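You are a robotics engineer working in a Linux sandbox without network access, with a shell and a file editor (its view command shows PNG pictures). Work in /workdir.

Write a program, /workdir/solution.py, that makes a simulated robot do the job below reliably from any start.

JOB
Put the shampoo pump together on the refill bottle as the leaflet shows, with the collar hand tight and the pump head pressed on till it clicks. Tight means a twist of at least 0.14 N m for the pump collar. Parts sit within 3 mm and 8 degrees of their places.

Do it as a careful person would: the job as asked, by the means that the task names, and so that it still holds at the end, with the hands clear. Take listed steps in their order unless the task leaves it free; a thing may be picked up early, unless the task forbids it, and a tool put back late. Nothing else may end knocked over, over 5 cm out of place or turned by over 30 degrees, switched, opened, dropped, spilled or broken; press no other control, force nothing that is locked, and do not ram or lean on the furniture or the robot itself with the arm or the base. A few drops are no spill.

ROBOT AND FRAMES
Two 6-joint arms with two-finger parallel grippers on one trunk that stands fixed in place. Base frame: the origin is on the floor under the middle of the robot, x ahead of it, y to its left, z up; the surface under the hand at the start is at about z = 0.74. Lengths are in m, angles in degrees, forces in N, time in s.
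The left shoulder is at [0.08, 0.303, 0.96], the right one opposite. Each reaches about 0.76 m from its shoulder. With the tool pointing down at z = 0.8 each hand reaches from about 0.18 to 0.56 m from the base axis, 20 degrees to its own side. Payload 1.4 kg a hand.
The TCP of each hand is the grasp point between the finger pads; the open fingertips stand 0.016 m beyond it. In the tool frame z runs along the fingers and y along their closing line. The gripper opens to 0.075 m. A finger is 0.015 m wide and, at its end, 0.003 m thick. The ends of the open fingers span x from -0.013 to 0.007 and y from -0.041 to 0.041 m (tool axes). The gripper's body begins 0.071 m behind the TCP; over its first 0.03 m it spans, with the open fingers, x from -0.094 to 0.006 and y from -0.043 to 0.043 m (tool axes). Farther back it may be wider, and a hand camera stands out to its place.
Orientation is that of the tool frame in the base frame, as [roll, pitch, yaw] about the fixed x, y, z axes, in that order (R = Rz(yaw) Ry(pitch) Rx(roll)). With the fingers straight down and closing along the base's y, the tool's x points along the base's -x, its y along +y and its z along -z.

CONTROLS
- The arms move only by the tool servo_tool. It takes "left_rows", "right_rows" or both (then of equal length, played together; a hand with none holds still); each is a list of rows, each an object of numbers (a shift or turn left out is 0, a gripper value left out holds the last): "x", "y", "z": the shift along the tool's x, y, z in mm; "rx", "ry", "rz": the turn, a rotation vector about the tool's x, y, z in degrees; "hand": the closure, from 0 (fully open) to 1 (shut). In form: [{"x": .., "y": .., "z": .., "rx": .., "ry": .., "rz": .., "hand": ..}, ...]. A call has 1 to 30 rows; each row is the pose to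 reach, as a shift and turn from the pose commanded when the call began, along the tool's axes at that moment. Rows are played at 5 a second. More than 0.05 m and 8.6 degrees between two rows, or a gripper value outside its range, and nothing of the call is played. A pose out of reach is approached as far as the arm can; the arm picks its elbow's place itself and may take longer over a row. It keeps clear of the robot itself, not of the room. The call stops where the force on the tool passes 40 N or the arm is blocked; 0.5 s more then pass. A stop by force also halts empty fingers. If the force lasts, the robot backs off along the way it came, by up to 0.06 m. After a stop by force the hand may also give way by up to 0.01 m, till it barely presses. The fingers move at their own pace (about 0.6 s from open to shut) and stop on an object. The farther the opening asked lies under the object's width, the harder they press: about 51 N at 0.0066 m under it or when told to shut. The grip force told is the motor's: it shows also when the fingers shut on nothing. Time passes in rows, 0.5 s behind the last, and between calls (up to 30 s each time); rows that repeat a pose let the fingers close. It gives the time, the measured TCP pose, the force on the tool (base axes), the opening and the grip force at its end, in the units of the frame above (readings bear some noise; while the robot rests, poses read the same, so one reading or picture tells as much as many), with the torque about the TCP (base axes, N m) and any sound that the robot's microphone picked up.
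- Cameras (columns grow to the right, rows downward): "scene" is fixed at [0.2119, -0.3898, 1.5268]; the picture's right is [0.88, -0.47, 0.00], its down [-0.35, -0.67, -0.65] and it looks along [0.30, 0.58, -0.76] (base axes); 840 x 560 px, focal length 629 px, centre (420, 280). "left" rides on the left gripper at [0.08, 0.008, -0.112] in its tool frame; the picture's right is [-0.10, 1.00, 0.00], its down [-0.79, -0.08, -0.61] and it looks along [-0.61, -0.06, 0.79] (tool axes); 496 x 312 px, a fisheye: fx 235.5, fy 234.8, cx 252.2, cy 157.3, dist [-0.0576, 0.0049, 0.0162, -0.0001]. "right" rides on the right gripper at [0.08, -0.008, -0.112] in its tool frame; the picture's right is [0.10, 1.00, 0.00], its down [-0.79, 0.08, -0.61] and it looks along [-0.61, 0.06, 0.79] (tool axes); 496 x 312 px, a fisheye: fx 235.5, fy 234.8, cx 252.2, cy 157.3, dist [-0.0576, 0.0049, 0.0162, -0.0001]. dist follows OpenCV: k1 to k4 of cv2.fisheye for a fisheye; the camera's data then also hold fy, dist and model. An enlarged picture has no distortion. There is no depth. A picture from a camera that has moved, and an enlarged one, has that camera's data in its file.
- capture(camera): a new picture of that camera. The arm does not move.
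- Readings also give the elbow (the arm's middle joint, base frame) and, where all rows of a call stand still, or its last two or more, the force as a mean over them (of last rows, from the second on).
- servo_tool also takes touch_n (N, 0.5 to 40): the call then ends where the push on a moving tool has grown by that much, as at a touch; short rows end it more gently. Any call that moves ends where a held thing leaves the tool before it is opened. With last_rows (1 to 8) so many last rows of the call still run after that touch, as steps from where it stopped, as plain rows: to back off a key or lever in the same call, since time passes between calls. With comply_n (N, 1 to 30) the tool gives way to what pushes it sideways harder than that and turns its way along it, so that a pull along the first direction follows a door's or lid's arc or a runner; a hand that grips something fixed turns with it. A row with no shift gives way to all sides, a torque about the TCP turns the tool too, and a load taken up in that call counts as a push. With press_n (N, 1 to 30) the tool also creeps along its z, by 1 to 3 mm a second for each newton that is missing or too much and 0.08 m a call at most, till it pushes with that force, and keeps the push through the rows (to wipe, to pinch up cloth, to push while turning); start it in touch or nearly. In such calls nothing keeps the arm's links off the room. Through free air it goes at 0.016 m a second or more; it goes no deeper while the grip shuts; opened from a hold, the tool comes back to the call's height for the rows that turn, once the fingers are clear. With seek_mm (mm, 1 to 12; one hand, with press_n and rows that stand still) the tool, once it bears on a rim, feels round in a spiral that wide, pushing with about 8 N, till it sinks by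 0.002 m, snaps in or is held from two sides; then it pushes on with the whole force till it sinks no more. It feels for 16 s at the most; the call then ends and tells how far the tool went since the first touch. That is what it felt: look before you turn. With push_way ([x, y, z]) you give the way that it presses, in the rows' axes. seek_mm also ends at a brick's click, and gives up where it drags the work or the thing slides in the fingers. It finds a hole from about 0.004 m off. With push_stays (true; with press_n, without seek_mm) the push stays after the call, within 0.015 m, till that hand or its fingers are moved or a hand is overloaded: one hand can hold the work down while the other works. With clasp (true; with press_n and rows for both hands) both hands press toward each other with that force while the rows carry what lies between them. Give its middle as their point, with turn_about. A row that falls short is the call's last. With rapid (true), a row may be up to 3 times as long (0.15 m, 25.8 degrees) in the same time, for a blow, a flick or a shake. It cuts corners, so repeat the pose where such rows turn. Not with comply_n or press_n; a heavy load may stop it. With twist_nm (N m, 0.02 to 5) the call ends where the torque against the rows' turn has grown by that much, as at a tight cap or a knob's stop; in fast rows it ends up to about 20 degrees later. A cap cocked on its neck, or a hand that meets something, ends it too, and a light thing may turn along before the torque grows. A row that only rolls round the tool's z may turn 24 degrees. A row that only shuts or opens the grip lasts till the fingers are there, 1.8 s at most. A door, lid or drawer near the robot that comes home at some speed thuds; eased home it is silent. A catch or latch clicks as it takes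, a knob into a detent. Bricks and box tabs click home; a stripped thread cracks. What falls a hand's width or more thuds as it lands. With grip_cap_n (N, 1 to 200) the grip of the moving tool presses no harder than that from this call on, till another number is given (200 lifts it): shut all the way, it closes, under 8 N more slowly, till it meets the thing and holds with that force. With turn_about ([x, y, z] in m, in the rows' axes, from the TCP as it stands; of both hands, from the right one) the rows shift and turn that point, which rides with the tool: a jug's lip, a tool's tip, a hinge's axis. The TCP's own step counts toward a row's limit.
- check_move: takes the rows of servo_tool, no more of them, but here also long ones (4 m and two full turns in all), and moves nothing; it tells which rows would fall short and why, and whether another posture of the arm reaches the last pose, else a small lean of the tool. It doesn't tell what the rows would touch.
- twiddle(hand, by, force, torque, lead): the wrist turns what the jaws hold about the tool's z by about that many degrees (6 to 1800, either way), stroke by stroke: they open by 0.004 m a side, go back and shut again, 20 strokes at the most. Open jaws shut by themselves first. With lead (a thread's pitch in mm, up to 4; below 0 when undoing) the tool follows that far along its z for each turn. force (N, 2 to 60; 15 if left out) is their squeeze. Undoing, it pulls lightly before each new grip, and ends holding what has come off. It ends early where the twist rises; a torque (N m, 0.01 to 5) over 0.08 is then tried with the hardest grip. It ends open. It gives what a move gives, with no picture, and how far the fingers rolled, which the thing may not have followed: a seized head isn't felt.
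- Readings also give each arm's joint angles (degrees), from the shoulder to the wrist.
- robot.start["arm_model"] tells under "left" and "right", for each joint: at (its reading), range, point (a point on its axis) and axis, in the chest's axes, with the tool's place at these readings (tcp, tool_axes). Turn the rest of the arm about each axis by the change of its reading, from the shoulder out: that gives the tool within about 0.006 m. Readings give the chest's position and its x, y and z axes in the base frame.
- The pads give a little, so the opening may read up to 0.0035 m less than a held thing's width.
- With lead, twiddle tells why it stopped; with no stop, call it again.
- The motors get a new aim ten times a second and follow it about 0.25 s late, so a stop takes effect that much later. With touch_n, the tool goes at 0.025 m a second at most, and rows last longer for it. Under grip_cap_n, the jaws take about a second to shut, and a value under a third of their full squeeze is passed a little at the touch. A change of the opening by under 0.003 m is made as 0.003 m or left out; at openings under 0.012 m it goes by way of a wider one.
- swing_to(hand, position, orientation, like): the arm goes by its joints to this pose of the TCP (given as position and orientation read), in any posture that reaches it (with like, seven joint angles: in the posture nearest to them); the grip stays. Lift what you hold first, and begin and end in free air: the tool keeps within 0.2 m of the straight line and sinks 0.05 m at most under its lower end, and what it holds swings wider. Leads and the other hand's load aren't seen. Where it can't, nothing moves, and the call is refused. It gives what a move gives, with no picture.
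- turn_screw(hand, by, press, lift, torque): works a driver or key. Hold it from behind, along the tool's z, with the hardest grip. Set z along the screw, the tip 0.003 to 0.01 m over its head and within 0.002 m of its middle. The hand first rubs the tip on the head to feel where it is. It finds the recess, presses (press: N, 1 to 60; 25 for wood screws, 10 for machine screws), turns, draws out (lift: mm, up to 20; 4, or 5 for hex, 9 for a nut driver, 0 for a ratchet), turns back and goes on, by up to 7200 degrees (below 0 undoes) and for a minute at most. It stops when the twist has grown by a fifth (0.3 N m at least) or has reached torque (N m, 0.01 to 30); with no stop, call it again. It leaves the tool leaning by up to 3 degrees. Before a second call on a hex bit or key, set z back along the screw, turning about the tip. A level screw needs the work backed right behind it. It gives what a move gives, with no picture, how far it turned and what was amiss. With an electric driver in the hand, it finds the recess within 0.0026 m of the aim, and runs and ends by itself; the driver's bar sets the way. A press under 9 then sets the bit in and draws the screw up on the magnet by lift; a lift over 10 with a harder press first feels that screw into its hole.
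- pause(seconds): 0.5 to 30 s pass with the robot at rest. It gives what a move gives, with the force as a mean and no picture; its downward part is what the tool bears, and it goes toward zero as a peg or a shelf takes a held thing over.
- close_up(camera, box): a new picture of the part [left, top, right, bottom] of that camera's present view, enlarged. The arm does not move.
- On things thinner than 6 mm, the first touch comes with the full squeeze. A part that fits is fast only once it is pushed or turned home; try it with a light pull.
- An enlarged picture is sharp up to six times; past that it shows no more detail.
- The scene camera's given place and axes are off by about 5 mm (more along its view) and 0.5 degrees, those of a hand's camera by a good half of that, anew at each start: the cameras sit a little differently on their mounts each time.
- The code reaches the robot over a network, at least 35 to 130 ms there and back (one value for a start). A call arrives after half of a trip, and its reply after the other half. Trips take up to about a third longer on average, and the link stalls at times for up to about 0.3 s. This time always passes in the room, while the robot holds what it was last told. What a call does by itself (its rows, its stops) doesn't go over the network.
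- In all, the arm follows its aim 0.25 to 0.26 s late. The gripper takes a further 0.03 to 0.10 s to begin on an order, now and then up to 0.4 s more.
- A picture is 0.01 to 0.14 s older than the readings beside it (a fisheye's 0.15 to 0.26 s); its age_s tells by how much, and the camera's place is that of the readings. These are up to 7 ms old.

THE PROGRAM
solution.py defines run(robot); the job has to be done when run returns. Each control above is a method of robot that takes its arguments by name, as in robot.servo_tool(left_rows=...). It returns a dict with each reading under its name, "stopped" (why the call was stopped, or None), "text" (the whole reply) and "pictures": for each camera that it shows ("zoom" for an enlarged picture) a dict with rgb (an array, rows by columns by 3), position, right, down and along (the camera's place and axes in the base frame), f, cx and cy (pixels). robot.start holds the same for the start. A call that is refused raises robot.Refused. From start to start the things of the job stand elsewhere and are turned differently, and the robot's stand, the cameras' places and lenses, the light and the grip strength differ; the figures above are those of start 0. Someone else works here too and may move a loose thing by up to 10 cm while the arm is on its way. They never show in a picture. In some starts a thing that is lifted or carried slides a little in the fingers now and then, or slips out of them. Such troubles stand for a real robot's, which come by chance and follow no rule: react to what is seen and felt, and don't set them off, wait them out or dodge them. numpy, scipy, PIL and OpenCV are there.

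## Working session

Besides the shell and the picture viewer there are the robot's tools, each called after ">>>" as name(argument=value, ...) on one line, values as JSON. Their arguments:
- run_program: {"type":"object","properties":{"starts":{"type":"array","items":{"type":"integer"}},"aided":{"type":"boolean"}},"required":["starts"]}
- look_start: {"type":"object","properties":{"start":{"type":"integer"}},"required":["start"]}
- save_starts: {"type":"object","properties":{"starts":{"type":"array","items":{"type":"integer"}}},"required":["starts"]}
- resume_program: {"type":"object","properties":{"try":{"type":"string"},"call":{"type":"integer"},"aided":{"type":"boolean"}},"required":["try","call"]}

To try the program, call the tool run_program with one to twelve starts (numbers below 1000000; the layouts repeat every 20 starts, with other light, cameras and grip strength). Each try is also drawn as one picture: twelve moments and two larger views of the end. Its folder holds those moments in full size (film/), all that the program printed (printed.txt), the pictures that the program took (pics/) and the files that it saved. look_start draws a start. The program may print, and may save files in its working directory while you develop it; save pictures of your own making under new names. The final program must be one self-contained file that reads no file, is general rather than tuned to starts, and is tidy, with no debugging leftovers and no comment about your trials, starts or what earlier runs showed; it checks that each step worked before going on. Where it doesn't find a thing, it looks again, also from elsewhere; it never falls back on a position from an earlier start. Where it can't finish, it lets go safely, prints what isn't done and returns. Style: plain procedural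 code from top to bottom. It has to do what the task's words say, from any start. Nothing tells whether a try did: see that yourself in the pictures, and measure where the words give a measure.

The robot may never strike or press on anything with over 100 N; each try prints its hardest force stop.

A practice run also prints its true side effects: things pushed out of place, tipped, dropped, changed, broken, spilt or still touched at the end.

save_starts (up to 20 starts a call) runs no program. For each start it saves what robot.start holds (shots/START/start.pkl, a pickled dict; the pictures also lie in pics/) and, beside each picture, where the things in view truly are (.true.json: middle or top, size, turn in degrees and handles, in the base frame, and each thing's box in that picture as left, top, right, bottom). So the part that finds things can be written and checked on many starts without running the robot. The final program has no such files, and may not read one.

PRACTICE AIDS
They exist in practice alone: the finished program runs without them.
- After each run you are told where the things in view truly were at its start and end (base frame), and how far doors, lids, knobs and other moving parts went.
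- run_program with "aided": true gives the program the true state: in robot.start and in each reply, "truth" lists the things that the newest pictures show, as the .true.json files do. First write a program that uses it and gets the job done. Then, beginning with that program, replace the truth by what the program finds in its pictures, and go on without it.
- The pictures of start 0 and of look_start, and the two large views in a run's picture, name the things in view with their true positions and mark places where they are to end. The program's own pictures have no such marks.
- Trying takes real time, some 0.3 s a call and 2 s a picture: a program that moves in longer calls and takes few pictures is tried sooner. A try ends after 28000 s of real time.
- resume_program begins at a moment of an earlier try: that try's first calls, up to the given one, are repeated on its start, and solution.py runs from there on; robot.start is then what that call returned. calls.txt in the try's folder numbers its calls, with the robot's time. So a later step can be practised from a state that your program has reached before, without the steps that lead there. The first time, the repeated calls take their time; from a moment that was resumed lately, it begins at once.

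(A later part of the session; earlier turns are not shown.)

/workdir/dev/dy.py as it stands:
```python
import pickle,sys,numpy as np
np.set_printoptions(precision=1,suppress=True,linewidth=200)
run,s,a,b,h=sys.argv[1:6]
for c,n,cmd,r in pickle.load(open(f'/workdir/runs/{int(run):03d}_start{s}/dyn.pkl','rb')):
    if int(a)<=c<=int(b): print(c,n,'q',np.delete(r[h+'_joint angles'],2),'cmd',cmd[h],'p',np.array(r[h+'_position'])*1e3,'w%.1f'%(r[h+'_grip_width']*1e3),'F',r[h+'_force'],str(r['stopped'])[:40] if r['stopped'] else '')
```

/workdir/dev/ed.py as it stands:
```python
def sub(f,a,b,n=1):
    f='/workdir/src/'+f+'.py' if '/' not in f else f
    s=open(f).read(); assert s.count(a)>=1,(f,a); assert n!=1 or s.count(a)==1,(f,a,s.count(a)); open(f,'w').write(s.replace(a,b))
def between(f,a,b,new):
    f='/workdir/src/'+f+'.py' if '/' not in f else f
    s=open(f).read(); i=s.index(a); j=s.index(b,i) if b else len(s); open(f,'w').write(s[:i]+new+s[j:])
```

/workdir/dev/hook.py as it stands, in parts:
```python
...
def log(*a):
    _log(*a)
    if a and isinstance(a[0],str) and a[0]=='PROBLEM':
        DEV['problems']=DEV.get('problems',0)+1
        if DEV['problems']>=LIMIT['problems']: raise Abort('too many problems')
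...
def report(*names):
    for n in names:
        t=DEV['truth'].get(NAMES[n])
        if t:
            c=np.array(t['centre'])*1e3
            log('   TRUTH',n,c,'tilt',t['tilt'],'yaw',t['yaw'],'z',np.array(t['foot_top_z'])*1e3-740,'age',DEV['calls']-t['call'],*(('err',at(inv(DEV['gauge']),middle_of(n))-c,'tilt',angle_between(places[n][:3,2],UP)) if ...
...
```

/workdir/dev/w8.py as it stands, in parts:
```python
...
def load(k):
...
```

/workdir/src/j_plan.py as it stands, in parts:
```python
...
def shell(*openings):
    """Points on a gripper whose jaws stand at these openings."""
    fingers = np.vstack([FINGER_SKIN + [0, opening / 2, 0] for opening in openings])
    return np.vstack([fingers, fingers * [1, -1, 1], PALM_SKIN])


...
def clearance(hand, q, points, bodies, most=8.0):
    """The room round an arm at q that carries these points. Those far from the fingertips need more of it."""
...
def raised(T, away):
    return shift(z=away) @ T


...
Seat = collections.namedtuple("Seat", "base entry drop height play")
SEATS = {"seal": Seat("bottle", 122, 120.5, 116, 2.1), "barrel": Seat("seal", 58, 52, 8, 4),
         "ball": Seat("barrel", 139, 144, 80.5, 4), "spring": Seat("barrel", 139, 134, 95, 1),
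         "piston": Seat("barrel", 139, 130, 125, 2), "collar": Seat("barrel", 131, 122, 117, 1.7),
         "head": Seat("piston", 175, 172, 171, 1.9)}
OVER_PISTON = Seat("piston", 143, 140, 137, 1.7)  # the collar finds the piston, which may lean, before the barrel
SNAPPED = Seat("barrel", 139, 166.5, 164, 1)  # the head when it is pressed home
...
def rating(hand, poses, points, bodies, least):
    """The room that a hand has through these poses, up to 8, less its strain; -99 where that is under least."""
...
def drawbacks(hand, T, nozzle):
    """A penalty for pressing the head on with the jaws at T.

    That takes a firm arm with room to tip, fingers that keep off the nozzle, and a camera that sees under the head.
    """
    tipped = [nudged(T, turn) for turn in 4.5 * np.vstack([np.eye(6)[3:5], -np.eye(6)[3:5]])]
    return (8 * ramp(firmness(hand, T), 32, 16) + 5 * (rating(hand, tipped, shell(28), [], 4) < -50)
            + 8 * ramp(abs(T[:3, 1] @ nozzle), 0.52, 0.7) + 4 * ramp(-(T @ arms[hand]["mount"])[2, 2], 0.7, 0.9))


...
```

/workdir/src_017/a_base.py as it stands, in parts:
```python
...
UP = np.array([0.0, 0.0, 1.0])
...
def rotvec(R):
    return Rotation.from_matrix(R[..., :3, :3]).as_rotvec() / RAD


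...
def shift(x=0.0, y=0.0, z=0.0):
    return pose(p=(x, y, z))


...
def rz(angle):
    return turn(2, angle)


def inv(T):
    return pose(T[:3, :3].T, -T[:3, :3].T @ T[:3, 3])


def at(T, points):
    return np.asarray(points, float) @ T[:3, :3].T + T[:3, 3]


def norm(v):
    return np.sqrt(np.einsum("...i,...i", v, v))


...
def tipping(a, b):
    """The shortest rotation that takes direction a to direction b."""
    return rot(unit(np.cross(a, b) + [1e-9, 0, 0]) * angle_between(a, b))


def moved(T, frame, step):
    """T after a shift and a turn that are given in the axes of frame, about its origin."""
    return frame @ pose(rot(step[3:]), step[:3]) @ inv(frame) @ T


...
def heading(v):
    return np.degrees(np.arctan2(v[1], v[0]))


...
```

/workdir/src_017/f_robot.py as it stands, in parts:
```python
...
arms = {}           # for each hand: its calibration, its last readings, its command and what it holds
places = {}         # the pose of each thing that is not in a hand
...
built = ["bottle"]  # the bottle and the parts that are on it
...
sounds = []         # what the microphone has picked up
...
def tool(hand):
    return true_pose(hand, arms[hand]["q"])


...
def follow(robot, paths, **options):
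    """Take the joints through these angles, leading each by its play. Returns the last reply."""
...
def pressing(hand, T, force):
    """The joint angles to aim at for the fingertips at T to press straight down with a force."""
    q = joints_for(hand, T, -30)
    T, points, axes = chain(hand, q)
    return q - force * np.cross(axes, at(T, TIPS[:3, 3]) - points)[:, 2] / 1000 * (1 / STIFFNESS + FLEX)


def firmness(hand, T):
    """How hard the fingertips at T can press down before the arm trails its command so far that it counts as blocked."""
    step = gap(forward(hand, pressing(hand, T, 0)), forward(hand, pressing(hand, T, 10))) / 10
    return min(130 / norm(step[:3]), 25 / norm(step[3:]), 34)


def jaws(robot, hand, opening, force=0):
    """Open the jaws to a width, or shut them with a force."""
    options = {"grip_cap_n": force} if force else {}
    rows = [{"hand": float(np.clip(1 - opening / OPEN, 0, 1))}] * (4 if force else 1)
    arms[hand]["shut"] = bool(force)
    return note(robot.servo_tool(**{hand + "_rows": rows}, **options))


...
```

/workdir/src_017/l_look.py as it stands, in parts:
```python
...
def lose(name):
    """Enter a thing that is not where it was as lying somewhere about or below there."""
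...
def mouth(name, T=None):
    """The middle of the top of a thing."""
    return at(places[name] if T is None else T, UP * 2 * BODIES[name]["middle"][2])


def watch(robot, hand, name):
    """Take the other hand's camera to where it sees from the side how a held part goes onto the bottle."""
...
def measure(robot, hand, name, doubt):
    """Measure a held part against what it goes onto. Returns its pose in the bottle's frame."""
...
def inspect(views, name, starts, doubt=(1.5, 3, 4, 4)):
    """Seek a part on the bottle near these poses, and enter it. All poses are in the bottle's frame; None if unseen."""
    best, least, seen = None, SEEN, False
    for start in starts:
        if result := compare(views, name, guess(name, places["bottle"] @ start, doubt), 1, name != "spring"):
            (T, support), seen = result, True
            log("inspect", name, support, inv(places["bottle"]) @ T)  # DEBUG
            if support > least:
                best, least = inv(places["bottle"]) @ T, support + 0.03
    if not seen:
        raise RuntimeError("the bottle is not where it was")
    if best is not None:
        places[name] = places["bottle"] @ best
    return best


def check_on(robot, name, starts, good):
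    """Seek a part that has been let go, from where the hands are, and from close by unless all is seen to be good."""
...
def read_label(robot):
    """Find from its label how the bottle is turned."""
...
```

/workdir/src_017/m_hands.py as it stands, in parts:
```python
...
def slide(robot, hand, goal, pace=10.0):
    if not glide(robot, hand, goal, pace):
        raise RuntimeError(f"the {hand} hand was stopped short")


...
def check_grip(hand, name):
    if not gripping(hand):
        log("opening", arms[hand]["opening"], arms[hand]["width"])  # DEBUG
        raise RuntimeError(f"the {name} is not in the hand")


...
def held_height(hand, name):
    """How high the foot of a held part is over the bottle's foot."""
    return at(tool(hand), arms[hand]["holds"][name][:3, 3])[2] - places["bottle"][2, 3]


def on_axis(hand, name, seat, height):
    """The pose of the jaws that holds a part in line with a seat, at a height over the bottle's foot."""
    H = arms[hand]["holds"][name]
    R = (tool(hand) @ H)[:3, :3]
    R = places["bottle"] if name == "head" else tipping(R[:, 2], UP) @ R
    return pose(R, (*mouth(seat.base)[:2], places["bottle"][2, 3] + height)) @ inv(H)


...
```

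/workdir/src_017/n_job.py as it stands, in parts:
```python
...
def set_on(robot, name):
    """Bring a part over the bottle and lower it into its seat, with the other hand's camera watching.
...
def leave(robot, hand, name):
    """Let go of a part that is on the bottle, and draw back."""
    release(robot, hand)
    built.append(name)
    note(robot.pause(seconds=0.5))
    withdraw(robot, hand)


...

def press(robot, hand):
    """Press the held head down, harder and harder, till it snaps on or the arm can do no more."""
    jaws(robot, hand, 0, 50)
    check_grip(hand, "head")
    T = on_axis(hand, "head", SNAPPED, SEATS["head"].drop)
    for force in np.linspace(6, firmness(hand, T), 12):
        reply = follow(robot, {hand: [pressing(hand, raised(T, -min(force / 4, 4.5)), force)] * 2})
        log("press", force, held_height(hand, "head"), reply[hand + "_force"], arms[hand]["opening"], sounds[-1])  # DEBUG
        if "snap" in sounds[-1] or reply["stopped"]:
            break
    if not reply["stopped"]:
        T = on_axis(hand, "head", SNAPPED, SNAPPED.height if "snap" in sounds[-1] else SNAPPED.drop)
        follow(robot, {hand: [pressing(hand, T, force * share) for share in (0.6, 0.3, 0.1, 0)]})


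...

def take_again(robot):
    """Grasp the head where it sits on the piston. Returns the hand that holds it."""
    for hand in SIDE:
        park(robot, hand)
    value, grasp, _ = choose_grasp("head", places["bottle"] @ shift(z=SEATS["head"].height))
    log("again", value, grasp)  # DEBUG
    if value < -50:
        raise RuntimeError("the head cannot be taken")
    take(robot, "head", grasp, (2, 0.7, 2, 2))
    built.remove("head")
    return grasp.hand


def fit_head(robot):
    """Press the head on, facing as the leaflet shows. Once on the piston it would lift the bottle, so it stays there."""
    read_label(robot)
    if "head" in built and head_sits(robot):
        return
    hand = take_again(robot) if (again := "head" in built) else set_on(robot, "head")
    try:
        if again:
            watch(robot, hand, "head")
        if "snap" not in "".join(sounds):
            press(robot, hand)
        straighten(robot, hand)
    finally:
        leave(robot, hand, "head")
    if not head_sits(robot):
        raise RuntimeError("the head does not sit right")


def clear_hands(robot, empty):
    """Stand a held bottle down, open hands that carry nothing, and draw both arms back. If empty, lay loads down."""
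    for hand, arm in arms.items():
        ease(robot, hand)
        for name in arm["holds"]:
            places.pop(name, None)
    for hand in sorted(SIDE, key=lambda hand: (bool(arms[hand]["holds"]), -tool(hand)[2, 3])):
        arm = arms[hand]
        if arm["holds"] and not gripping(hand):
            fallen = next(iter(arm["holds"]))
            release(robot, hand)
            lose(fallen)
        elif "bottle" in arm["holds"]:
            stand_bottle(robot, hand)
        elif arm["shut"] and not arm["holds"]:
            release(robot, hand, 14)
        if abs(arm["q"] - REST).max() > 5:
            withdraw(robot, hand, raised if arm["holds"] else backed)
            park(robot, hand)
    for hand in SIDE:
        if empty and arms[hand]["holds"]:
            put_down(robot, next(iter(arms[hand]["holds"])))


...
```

```bash
cd /workdir; PYTHONPATH=dev python3 - <<'E'
from ed import *
sub('j_plan','[2, 2], 0.7, 0.9))','[2, 2], 0.55, 0.9))')
sub('j_plan','Seat("piston", 175, 172, 171, 1.9)','Seat("piston", 175, 174.2, 171, 1.9)')
between('n_job','def press(','def take_again(','''def snapped():
    return "snap" in "".join(sounds)


def press(robot, hand):
    """Press the held head down, harder and harder, till it snaps on or the arm can do no more."""
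    jaws(robot, hand, 0, 50)
    check_grip(hand, "head")
    T = on_axis(hand, "head", SNAPPED, SEATS["head"].height + 1)
    for force in np.linspace(6, firmness(hand, T), 12):
        reply = follow(robot, {hand: [pressing(hand, raised(T, -min(force / 4, 4.5)), force)] * 2})
        log("press", force, held_height(hand, "head"), reply[hand + "_force"], arms[hand]["opening"], sounds[-1])  # DEBUG
        if snapped() or reply["stopped"]:
            break
    if not reply["stopped"]:
        T = on_axis(hand, "head", SNAPPED, SNAPPED.height if snapped() else SNAPPED.drop)
        follow(robot, {hand: [pressing(hand, T, force * share) for share in (0.6, 0.3, 0.1, 0)]})


def straighten(robot, hand):
    """Turn the held head till it faces the right way and the piston, which leans from the barrel's mouth, is upright.

    The nozzle may tip it forward, so it is left a hair back.
    """
    for _ in range(3):
        check_grip(hand, "head")
        T = measure(robot, hand, "head", 1)
        pivot, yaw = mouth("barrel") - 3 * UP, heading(T[:3, 0])
        stem = at(places["bottle"] @ T, [0.6, 0, 5]) - pivot
        log("  straighten", stem, yaw, T), report("head", "piston", "bottle")  # DEBUG
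        turns = [share * rotvec(tipping(stem, UP)) - yaw * UP for share in (0.8, 0.4, 0)]
        goals = [moved(tool(hand), shift(*pivot), np.r_[0, 0, 0, turn]) for turn in turns]
        goals = [goal for goal in goals if rating(hand, [goal], shell(28), [], 4) > -50]
        if not goals or norm(stem[:2]) < 1.1 and abs(yaw) < 1.8:
            return
        slide(robot, hand, goals[0], 2)


def head_sits(robot):
    """Whether the head has snapped on, stands straight and faces the right way."""
    def good(T):
        return (T is not None and T[2, 3] < SNAPPED.drop and norm(at(T, 12 * UP)[:2]) < 2.3
                and abs(heading(T[:3, 0])) < 4.2)

    home, left_at = shift(z=SNAPPED.height), inv(places["bottle"]) @ places["head"]
    T = check_on(robot, "head", [left_at, *(home @ rz(yaw) for yaw in (0, -14, 14, -30, 30))], good)
    report("head", "piston", "bottle")  # DEBUG
    if T is None and snapped():
        places["head"] = places["bottle"] @ home
    elif T is None:
        built.remove("head")
        lose("head")
    return good(T) and snapped()


''')
between('n_job','def fit_head(','def clear_hands(','''def fit_head(robot):
    """Press the head on, facing as the leaflet shows. On the piston it would lift the bottle, so it is left there."""
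    read_label(robot)
    if "head" in built and head_sits(robot):
        return
    again, missed = "head" in built, False
    hand = take_again(robot) if again else set_on(robot, "head")
    try:
        if again:
            watch(robot, hand, "head")
        if not snapped():
            press(robot, hand)
        if missed := not snapped() and norm(measure(robot, hand, "head", 1.5)[:2, 3]) > 6:
            raise RuntimeError("the head has missed the piston")
        straighten(robot, hand)
    finally:
        if not missed:
            leave(robot, hand, "head")
    if not head_sits(robot):
        raise RuntimeError("the head does not sit right")


''')
sub('l_look','''                best, least = inv(places["bottle"]) @ T, support + 0.03
''','''                best, least = inv(places["bottle"]) @ T, support + 0.03
            if support > 0.75:
                break
''')
E
grep -n "inspect head" runs/017_start{60,61,63,65,70,76}/log.txt | cut -c1-150; grep -n "\.drop" src/*.py
```

```text
runs/017_start60/log.txt:380:558 879s inspect head 0.69 <[  2.2  -0.1 164.9] z[0.04 0.   1.  ] y0>
runs/017_start60/log.txt:382:558 879s inspect head 0.71 <[  2.2  -0.  164.9] z[0.03 0.01 1.  ] y-0>
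runs/017_start60/log.txt:384:558 879s inspect head 0.70 <[  1.8  -0.  164.9] z[0.05 0.   1.  ] y1>
runs/017_start60/log.txt:386:558 879s inspect head 0.54 <[  1.9   0.3 164.9] z[ 0.06 -0.01  1.  ] y-26>
runs/017_start60/log.txt:388:558 879s inspect head 0.57 <[  1.8   0.3 164.9] z[ 0.06 -0.01  1.  ] y25>
runs/017_start60/log.txt:390:565 916s inspect head 0.68 <[  2.8   0.4 164.8] z[ 0.03 -0.01  1.  ] y-1>
runs/017_start60/log.txt:392:565 916s inspect head 0.67 <[  3.    0.1 164.8] z[ 0.03 -0.    1.  ] y-1>
runs/017_start60/log.txt:394:565 916s inspect head 0.61 <[  2.1   0.4 164.8] z[0.08 0.   1.  ] y14>
runs/017_start60/log.txt:396:565 916s inspect head 0.67 <[  2.9   0.3 164.8] z[ 0.03 -0.01  1.  ] y-1>
runs/017_start60/log.txt:398:565 916s inspect head 0.60 <[  1.9   0.3 164.8] z[0.08 0.   1.  ] y13>
runs/017_start60/log.txt:409:590 985s inspect head 0.80 <[  4.7  -1.4 164.2] z[ 0.05 -0.05  1.  ] y-1>
runs/017_start60/log.txt:411:590 985s inspect head 0.72 <[  1.4   0.5 165.6] z[ 0.1  -0.05  0.99] y-11>
runs/017_start60/log.txt:413:590 985s inspect head 0.79 <[  0.2   1.4 165.5] z[ 0.03 -0.01  1.  ] y2>
runs/017_start60/log.txt:415:590 985s inspect head 0.66 <[  1.6   0.3 165.5] z[ 0.13 -0.06  0.99] y-19>
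runs/017_start60/log.txt:417:590 985s inspect head 0.51 <[  1.3   1.2 165.2] z[-0.06 -0.01  1.  ] y16>
runs/017_start60/log.txt:419:598 1020s inspect head 0.70 <[  3.    0.1 165. ] z[0.04 0.   1.  ] y1>
runs/017_start60/log.txt:421:598 1020s inspect head 0.71 <[  3.   0. 165.] z[0.03 0.   1.  ] y1>
runs/017_start60/log.txt:423:598 1020s inspect head 0.70 <[  3.    0.1 165. ] z[0.04 0.   1.  ] y2>
runs/017_start60/log.txt:425:598 1020s inspect head 0.71 <[  3.  -0. 165.] z[0.03 0.   1.  ] y1>
runs/017_start60/log.txt:427:598 1020s inspect head 0.67 <[  2.3   0.2 164.9] z[0.07 0.   1.  ] y8>
runs/017_start60/log.txt:448:617 1054s inspect head 0.73 <[  0.    0.8 164.8] z[-0.02  0.    1.  ] y1>
runs/017_start60/log.txt:450:617 1054s inspect head 0.73 <[  0.1   0.7 164.8] z[-0.02  0.    1.  ] y0>
runs/017_start60/log.txt:452:617 1054s inspect head 0.72 <[ -0.    0.8 164.8] z[-0.02  0.    1.  ] y1>
runs/017_start60/log.txt:454:617 1054s inspect head 0.51 <[  0.    0.7 164.7] z[-0.01  0.    1.  ] y-25>
runs/017_start60/log.txt:456:617 1054s inspect head 0.72 <[ -0.2   0.8 165. ] z[-0.02 -0.    1.  ] y1>
runs/017_start61/log.txt:443:633 998s inspect head 0.79 <[  0.1   1.2 164.5] z[-0.   -0.01  1.  ] y-1>
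runs/017_start61/log.txt:445:633 998s inspect head 0.67 <[  0.1   1.2 164.5] z[ 0. -0.  1.] y-14>
runs/017_start61/log.txt:447:633 998s inspect head 0.79 <[  0.2   1.3 164.5] z[-0.   -0.01  1.  ] y-0>
runs/017_start61/log.txt:449:633 998s inspect head 0.66 <[  0.2   1.3 164.5] z[ 0.   -0.01  1.  ] y-28>
runs/017_start61/log.txt:451:633 998s inspect head 0.66 <[ -0.1   1.1 164.4] z[0.02 0.01 1.  ] y23>
runs/017_start63/log.txt:357:540 974s inspect head 0.81 <[  1.9   0.5 164.8] z[-0.02  0.01  1.  ] y2>
runs/017_start63/log.txt:359:540 974s inspect head 0.67 <[  2.    0.4 164.9] z[-0.02  0.02  1.  ] y-9>
runs/017_start63/log.txt:361:540 974s inspect head 0.79 <[  1.9   0.4 164.8] z[-0.02  0.01  1.  ] y2>
runs/017_start63/log.txt:363:540 974s inspect head 0.67 <[  2.2   0.1 164.9] z[-0.03  0.02  1.  ] y-22>
runs/017_start63/log.txt:365:540 974s inspect head 0.62 <[  1.8   0.5 164.7] z[-0.01  0.01  1.  ] y23>
runs/017_start65/log.txt:644:851 1379s inspect head 0.72 <[  0.5   0.3 165.2] z[ 0.01 -0.01  1.  ] y2>
runs/017_start65/log.txt:646:851 1379s inspect head 0.57 <[  0.2  -0.8 165.3] z[0.   0.01 1.  ] y-3>
runs/017_start65/log.txt:648:851 1379s inspect head 0.59 <[  0.1  -0.7 165.3] z[0. 0. 1.] y-2>
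runs/017_start65/log.txt:650:851 1379s inspect head 0.58 <[ -0.2  -1.1 165.3] z[-0.    0.01  1.  ] y-4>
runs/017_start65/log.txt:652:851 1379s inspect head 0.52 <[ -0.2  -0.9 165.2] z[0.02 0.   1.  ] y29>
runs/017_start70/log.txt:381:540 864s inspect head 0.66 <[  1.1   0.7 165.2] z[-0.07  0.06  1.  ] y0>
runs/017_start70/log.txt:383:540 864s inspect head 0.66 <[  1.    0.7 165.2] z[-0.07  0.06  1.  ] y0>
runs/017_start70/log.txt:385:540 864s inspect head 0.66 <[  1.    0.7 165.2] z[-0.07  0.06  1.  ] y0>
runs/017_start70/log.txt:387:540 864s inspect head 0.58 <[  0.3   0.7 165.1] z[-0.01  0.06  1.  ] y-26>
runs/017_start70/log.txt:389:540 864s inspect head 0.49 <[  0.6   0.4 165.2] z[-0.02  0.08  1.  ] y38>
runs/017_start76/log.txt:403:565 898s inspect head 0.72 <[ -0.1   0.2 164.8] z[-0.04  0.02  1.  ] y-0>
runs/017_start76/log.txt:405:565 898s inspect head 0.58 <[  0.    0.1 164.8] z[-0.05  0.01  1.  ] y-13>
runs/017_start76/log.txt:407:565 898s inspect head 0.72 <[ -0.1   0.  164.7] z[-0.03  0.02  1.  ] y0>
runs/017_start76/log.txt:409:565 898s inspect head 0.62 <[ -0.   -0.1 164.9] z[-0.05  0.03  1.  ] y-27>
runs/017_start76/log.txt:411:565 898s inspect head 0.58 <[ -0.3   0.2 164.7] z[-0.01  0.01  1.  ] y22>
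src/j_plan.py:198:    heights = np.arange(SEATS[name].height, SEATS[name].drop + 15, 1.5)
src/j_plan.py:262:        if (height := lowest(name, G, width)) > max(SEATS[name].drop - spare, SEATS[name].height):
src/l_look.py:143:    down = joints_for(hand, shift(z=TABLE + SEATS[name].drop - 10 - foot[2]) @ tool(hand), -30)
src/m_hands.py:259:        if max(seat.drop, end + 2) < height < seat.entry - 3.5:
src/m_hands.py:262:        if height < seat.drop and off < 3.5 or end > seat.entry - 6 and height < end + 5 and off < seat.play - 0.7:
src/n_job.py:117:        T = on_axis(hand, "head", SNAPPED, SNAPPED.height if snapped() else SNAPPED.drop)
src/n_job.py:143:        return (T is not None and T[2, 3] < SNAPPED.drop and norm(at(T, 12 * UP)[:2]) < 2.3
```

```bash
cd /workdir; PYTHONPATH=dev python3 - <<'E'
from ed import *
sub('l_look','''            if support > 0.75:
                break
''','')
E
python3 dev/dy.py 17 69 630 640 right; cd dev; python3 - <<'E'
from w8 import *
load(9)
for j6 in (0,-20,-40,-70):
    print(j6,[round(float(clearance('right',np.array([42,48,42,j4,87,j6.__float__()]),shell(28),[],30)),1) for j4 in range(70,89,2)])
E
```

```text
630 servo_tool q [ 43.5  48.4  46.2  78.   86.4 -17.9] cmd [ 43.7  56.8  50.3  77.3  86.6 -17.6] p [392.6  11.9 931.7] w27.2 F [-1.0, -1.5, 24.3] 
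631 servo_tool q [ 43.3  49.2  45.6  78.4  86.2 -17.9] cmd [ 43.1  57.6  50.8  77.3  85.7 -18.2] p [394.1  10.8 927.7] w27.2 F [-1.6, -1.4, 25.6] 
632 servo_tool q [ 43.5  48.4  44.3  78.7  86.9 -17.9] cmd [ 43.7  47.2  45.5  77.6  87.1 -18. ] p [396.1  12.9 939. ] w27.2 F [2.1, 1.8, 0.0] 
635 servo_tool q [ 44.9  55.1  31.7  82.3  89.6 -16.9] cmd [ 45.1  56.6  30.1  88.1  90.  -17. ] p [410.   31.8 940.7] w27.2 F [-3.4, -3.2, -1.6] 
636 servo_tool q [ 44.9  55.3  31.4  82.4  89.7 -16.9] cmd [ 45.1  56.6  30.1  88.1  90.  -17. ] p [410.3  31.9 940.8] w49.1 F [-0.8, -0.1, -0.6] 
637 pause q [ 44.9  55.3  31.4  82.4  89.7 -16.9] cmd [ 45.1  56.6  30.1  88.1  90.  -17. ] p [410.2  31.9 940.7] w49.1 F [-0.9, -0.8, -1.0] 
638 servo_tool q [ 44.9  57.6  25.8  80.6  89.8 -16.9] cmd [ 45.   57.3  26.8  85.4  90.  -17. ] p [426.4  47.6 946.1] w49.1 F [-4.3, -4.5, -3.0] 
639 swing_to q [ 44.9  57.7  25.2  80.6  89.8 -16.9] cmd [ 45.   57.3  26.8  85.4  90.  -17. ] p [427.7  48.9 948.7] w49.1 F [-2.4, -3.2, -3.7] 
0 [30.0, 30.0, 30.0, 30.0, 30.0, 30.0, 30.0, 30.0, 30.0, 30.0]
-20 [30.0, 30.0, 30.0, 30.0, 30.0, 30.0, 30.0, 30.0, 30.0, 30.0]
-40 [30.0, 30.0, 30.0, 30.0, 30.0, 30.0, 30.0, 30.0, 30.0, 30.0]
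-70 [30.0, 30.0, 30.0, 30.0, 30.0, 30.0, 30.0, 30.0, 30.0, 30.0]
```

```bash
cd /workdir/dev; python3 - <<'E'
import pickle,glob,numpy as np
np.set_printoptions(precision=1,suppress=True,linewidth=200)
rows=set()
for f in sorted(glob.glob('../runs/01[5-7]_start*/dyn.pkl')):
    for c,n,cmd,r in pickle.load(open(f,'rb')):
        for h in ('left','right'):
            if cmd[h] is None or n!='servo_tool': continue
            q=np.delete(r[h+'_joint angles'],2)
            if cmd[h][3]>80.5: rows.add((round(cmd[h][3]),round(q[3]-cmd[h][3]),round(q[2]/5)*5,round(q[4]/5)*5,round(q[5]/5)*5,h[0],f[8:19]))
for r in sorted(rows,key=lambda r:(r[4],r[0])):
    if r[0]>=82 or r[1]<-1: print(r)
E
python3 -c "
import pickle
s=pickle.load(open('/workdir/shots/0/start.pkl','rb'));print(s['arm_model']['right'])"
```

```text
(82, -1, 40, 90, -110, 'r', '015_start28')
(82, -1, 50, 115, -105, 'r', '015_start28')
(82, -1, 60, 115, -100, 'l', '016_start44')
(82, 0, 60, 90, -100, 'l', '017_start66')
(82, 0, 65, 90, -100, 'l', '016_start41')
(83, 0, 65, 90, -100, 'l', '016_start52')
(82, -1, 65, 90, -95, 'l', '015_start22')
(83, 0, 65, 90, -95, 'l', '017_start63')
(82, 0, 90, 85, -90, 'r', '015_start28')
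(88, -1, 50, 110, -90, 'l', '017_start62')
(88, -2, 65, 25, -90, 'l', '016_start55')
(89, -2, 70, 25, -90, 'r', '015_start21')
(88, -4, 45, 100, -85, 'r', '017_start70')
(88, -4, 50, 100, -85, 'r', '017_start70')
(82, 0, 55, 65, -80, 'r', '017_start79')
(84, -1, 70, 40, -80, 'r', '016_start51')
(89, -1, 50, 65, -80, 'r', '017_start79')
(82, 2, 55, 65, -70, 'l', '016_start43')
(84, 0, 55, 65, -70, 'l', '016_start43')
(88, 0, 50, 65, -70, 'l', '016_start43')
(82, -1, 75, 160, -65, 'r', '017_start67')
(83, 0, 70, 160, -65, 'l', '017_start73')
(84, 0, 70, 160, -65, 'l', '017_start73')
(85, -1, 45, 65, -65, 'r', '016_start58')
(82, -1, 50, 95, -60, 'l', '015_start28')
(82, 0, 50, 95, -60, 'l', '015_start28')
(86, 0, 35, 75, -35, 'r', '016_start57')
(82, -1, 100, 145, -25, 'l', '016_start54')
(86, -2, 35, 85, -20, 'r', '015_start29')
(86, -3, 35, 85, -20, 'r', '015_start29')
(82, -6, 25, 85, -15, 'r', '017_start76')
(85, -5, 25, 90, -15, 'r', '017_start69')
(85, 0, 40, 90, -15, 'l', '017_start62')
(86, -3, 35, 90, -15, 'r', '015_start29')
(88, -6, 30, 90, -15, 'r', '017_start69')
(89, -10, 30, 85, -15, 'r', '017_start76')
(82, 0, 40, 95, -10, 'l', '015_start22')
(82, 0, 105, 90, 0, 'l', '016_start41')
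(83, -1, 50, 95, 0, 'r', '017_start60')
(83, -1, 45, 90, 25, 'r', '016_start50')
(86, -5, 35, 90, 25, 'r', '016_start50')
(82, -1, 45, 90, 30, 'r', '016_start50')
(86, -4, 40, 90, 30, 'r', '016_start50')
(83, -1, 45, 90, 35, 'r', '017_start66')
(82, 0, 105, 55, 40, 'l', '017_start60')
(82, 0, 105, 55, 40, 'r', '017_start67')
(82, -1, 105, 55, 40, 'l', '016_start51')
(82, -1, 105, 55, 40, 'l', '016_start55')
(82, -1, 105, 55, 40, 'l', '016_start52')
(82, 0, 105, 55, 40, 'r', '015_start31')
(82, 0, 105, 55, 40, 'l', '016_start47')
(82, -1, 50, 90, 40, 'r', '016_start55')
(82, 0, 105, 55, 40, 'l', '017_start73')
(82, 0, 105, 55, 40, 'r', '017_start76')
(82, -1, 105, 55, 40, 'l', '015_start21')
(82, -1, 105, 55, 40, 'r', '016_start55')
(82, -1, 105, 55, 40, 'r', '015_start24')
(82, 0, 105, 55, 40, 'l', '017_start65')
(82, -1, 105, 55, 40, 'l', '016_start44')
(82, 0, 105, 55, 40, 'l', '016_start48')
(82, -1, 105, 55, 40, 'r', '015_start33')
(82, 0, 105, 55, 40, 'r', '015_start22')
(82, 0, 105, 55, 40, 'l', '015_start27')
(82, -1, 105, 55, 40, 'l', '015_start23')
(82, -1, 105, 55, 40, 'r', '015_start28')
(82, -1, 105, 55, 40, 'l', '017_start66')
(82, -1, 105, 55, 40, 'l', '017_start62')
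(82, 0, 105, 55, 40, 'r', '016_start44')
(82, -1, 105, 55, 40, 'l', '017_start76')
(82, 0, 105, 55, 40, 'l', '017_start79')
(82, -1, 105, 55, 40, 'r', '017_start66')
(82, 0, 105, 55, 40, 'r', '015_start36')
(82, 0, 105, 55, 40, 'r', '015_start23')
(82, -1, 105, 55, 40, 'r', '017_start62')
(82, -1, 105, 55, 40, 'r', '016_start43')
(82, 0, 105, 55, 40, 'r', '017_start63')
(82, -1, 105, 55, 40, 'l', '016_start58')
(82, 0, 105, 55, 40, 'l', '017_start70')
(82, 0, 105, 55, 40, 'r', '017_start60')
(82, 0, 105, 55, 40, 'l', '016_start41')
(82, -1, 105, 55, 40, 'l', '017_start61')
(82, 0, 105, 55, 40, 'r', '016_start47')
(82, 0, 105, 55, 40, 'r', '017_start73')
(82, 0, 105, 55, 40, 'r', '016_start51')
(82, 0, 105, 55, 40, 'l', '016_start54')
(82, 0, 105, 55, 40, 'r', '016_start52')
(82, -1, 105, 55, 40, 'r', '015_start21')
(82, 0, 105, 55, 40, 'l', '016_start57')
(82, 0, 105, 55, 40, 'r', '017_start65')
(82, 0, 105, 55, 40, 'r', '016_start48')
(82, 0, 105, 55, 40, 'l', '015_start29')
(82, 0, 105, 55, 40, 'r', '017_start61')
(82, 0, 105, 55, 40, 'r', '015_start27')
(82, 0, 105, 55, 40, 'l', '016_start50')
(82, 0, 105, 55, 40, 'r', '015_start29')
(82, 0, 105, 55, 40, 'r', '017_start79')
(82, 0, 105, 55, 40, 'l', '015_start24')
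(82, 0, 105, 55, 40, 'l', '015_start20')
(82, 0, 105, 55, 40, 'r', '015_start20')
(82, 0, 105, 55, 40, 'r', '016_start58')
(82, 0, 105, 55, 40, 'r', '017_start70')
(82, -1, 105, 55, 40, 'l', '017_start69')
(82, -1, 105, 55, 40, 'l', '017_start67')
(82, 0, 105, 55, 40, 'r', '016_start41')
(82, -1, 105, 55, 40, 'r', '016_start54')
(82, 0, 105, 55, 40, 'l', '016_start43')
(82, 0, 105, 55, 40, 'l', '015_start25')
(82, -2, 45, 85, 40, 'r', '015_start36')
(82, 0, 105, 55, 40, 'r', '016_start50')
(82, -1, 45, 90, 40, 'r', '016_start55')
(82, 0, 105, 55, 40, 'l', '015_start22')
(82, 0, 105, 55, 40, 'r', '015_start25')
(82, 0, 105, 55, 40, 'l', '015_start33')
(82, 0, 105, 55, 40, 'l', '015_start28')
(82, 0, 105, 55, 40, 'l', '015_start36')
(82, 0, 105, 55, 40, 'l', '017_start63')
(82, -1, 105, 55, 40, 'r', '017_start69')
(82, -1, 105, 55, 40, 'r', '016_start57')
(82, -1, 105, 55, 40, 'l', '015_start31')
(82, 0, 45, 90, 40, 'r', '015_start29')
(83, -3, 40, 85, 40, 'r', '017_start76')
(84, -4, 40, 85, 40, 'r', '015_start36')
(85, -5, 35, 85, 40, 'r', '017_start76')
(86, -1, 50, 90, 45, 'r', '016_start52')
(82, 0, 50, 85, 50, 'r', '017_start62')
(82, -1, 50, 85, 50, 'r', '017_start62')
(82, 0, 50, 90, 50, 'r', '016_start52')
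(83, 0, 50, 85, 50, 'r', '016_start41')
(83, 0, 50, 85, 50, 'l', '016_start44')
(83, 0, 50, 85, 50, 'r', '016_start57')
(83, 0, 50, 85, 50, 'r', '015_start22')
(84, 0, 50, 85, 50, 'r', '016_start57')
(83, 0, 50, 90, 55, 'l', '017_start73')
(83, 0, 55, 90, 55, 'r', '017_start63')
(84, 0, 50, 90, 55, 'r', '017_start65')
(83, 0, 55, 90, 60, 'r', '017_start63')
(83, 0, 55, 90, 60, 'r', '016_start43')
(84, 0, 50, 90, 60, 'r', '017_start79')
(82, -1, 40, 90, 65, 'l', '017_start69')
(84, 0, 50, 90, 65, 'r', '017_start67')
(84, -1, 50, 90, 65, 'r', '017_start67')
(82, 0, 50, 90, 70, 'l', '017_start61')
(84, -1, 55, 90, 70, 'r', '017_start60')
(84, 0, 60, 90, 70, 'r', '017_start60')
(87, -1, 50, 120, 80, 'r', '015_start33')
(82, 0, 90, 20, 85, 'r', '016_start57')
(83, 0, 70, 75, 85, 'l', '016_start57')
(85, 0, 55, 110, 85, 'r', '017_start61')
(87, 0, 50, 110, 85, 'r', '017_start61')
(88, -1, 85, 120, 85, 'r', '015_start28')
(82, 0, 90, 20, 90, 'r', '016_start55')
(82, 0, 90, 20, 90, 'r', '015_start21')
(82, -1, 65, 70, 90, 'l', '016_start57')
(82, 0, 90, 20, 90, 'r', '017_start70')
(82, 0, 90, 20, 90, 'r', '016_start41')
(82, -1, 85, 75, 90, 'r', '017_start69')
(83, 0, 90, 20, 90, 'r', '016_start48')
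(86, -1, 55, 75, 90, 'r', '015_start25')
(87, -1, 55, 75, 90, 'r', '015_start25')
(88, 0, 85, 20, 90, 'r', '016_start48')
(89, -1, 85, 20, 90, 'r', '015_start21')
(82, -1, 60, 80, 95, 'r', '017_start65')
(82, 0, 90, 20, 95, 'r', '017_start79')
(87, -1, 55, 80, 95, 'r', '017_start65')
(88, -1, 55, 80, 95, 'r', '017_start65')
(89, -1, 50, 95, 100, 'r', '017_start73')
(89, -2, 50, 95, 100, 'r', '017_start73')
(82, 0, 65, 115, 105, 'r', '016_start41')
(88, -1, 60, 75, 105, 'l', '016_start41')
(82, 0, 60, 120, 110, 'l', '016_start44')
(82, 0, 60, 120, 110, 'r', '017_start79')
(88, -1, 55, 120, 110, 'r', '016_start52')
(89, -1, 55, 90, 110, 'r', '017_start62')
(89, -2, 55, 120, 110, 'r', '016_start55')
(89, -1, 55, 120, 110, 'r', '016_start52')
(89, -2, 55, 120, 110, 'r', '016_start52')
(89, -2, 60, 115, 110, 'r', '016_start41')
{'at': [47.56, 24.61, 0.0, 70.08, 85.98, 90.48, 47.24], 'range': [[-148.0, 173.0], [-88.0, 118.0], [0.0, 0.0], [2.0, 175.0], [-88.0, 88.0], [2.0, 178.0], [-118.0, 118.0]], 'point': [[0.06, -0.3, -0.0409], [0.0735, -0.2852, 0.0], [0.0735, -0.2852, 0.0], [0.1477, -0.2041, 0.24], [0.3157, -0.0202, 0.2798], [0.3418, 0.0082, 0.2053], [0.3151, -0.0214, 0.1705]], 'axis': [[0.0, 0.0, 1.0], [-0.738, 0.6748, 0.0], [0.0, 0.0, 0.0], [-0.738, 0.6748, 0.0], [-0.738, 0.6748, 0.0], [-0.6747, -0.738, 0.0117], [-0.0018, -0.0142, -0.9999]], 'slides': [False, False, False, False, False, False, False], 'tcp': [0.2709, -0.0235, 0.0396], 'tool_axes': [[-1.0, -0.0056, 0.0018], [-0.0057, 0.9999, -0.0142], [-0.0018, -0.0142, -0.9999]]}
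```

```bash
cd /workdir; ls; wc -l src/*; cat build.py; cat dev/ed.py
```

```text
build.py
data
data_bak013
dev
pics
runs
shots
solution.py
src
src_013
src_015
src_016
src_017
src_old1
start0
survey.py
   175 src/a_base.py
   134 src/c_shape.py
    66 src/d_models.py
   192 src/e_fit.py
   234 src/f_robot.py
   121 src/h_calib.py
   253 src/i_find.py
   395 src/j_plan.py
    57 src/k_survey.py
   235 src/l_look.py
   288 src/m_hands.py
   256 src/n_job.py
  2406 total
"""build.py final | build.py [dev/experiment.py]  -> solution.py"""
import glob,sys,re
src=''.join(open(f).read() for f in sorted(glob.glob('/workdir/src/*.py')))
if sys.argv[1:]==['final']:
    src=''.join(l for l in src.splitlines(True) if not l.rstrip().endswith('# DEBUG'))
else:
    src+='\n\n'+open('/workdir/dev/hook.py').read()
    if sys.argv[1:]: src+='\n\n'+open(sys.argv[1]).read()
    src+='\nrun=hooked(run)\n'
compile(src,'solution.py','exec')
open('/workdir/solution.py','w').write(src)
print(len(src.splitlines()),'lines')
def sub(f,a,b,n=1):
    f='/workdir/src/'+f+'.py' if '/' not in f else f
    s=open(f).read(); assert s.count(a)>=1,(f,a); assert n!=1 or s.count(a)==1,(f,a,s.count(a)); open(f,'w').write(s.replace(a,b))
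def between(f,a,b,new):
    f='/workdir/src/'+f+'.py' if '/' not in f else f
    s=open(f).read(); i=s.index(a); j=s.index(b,i) if b else len(s); open(f,'w').write(s[:i]+new+s[j:])
```

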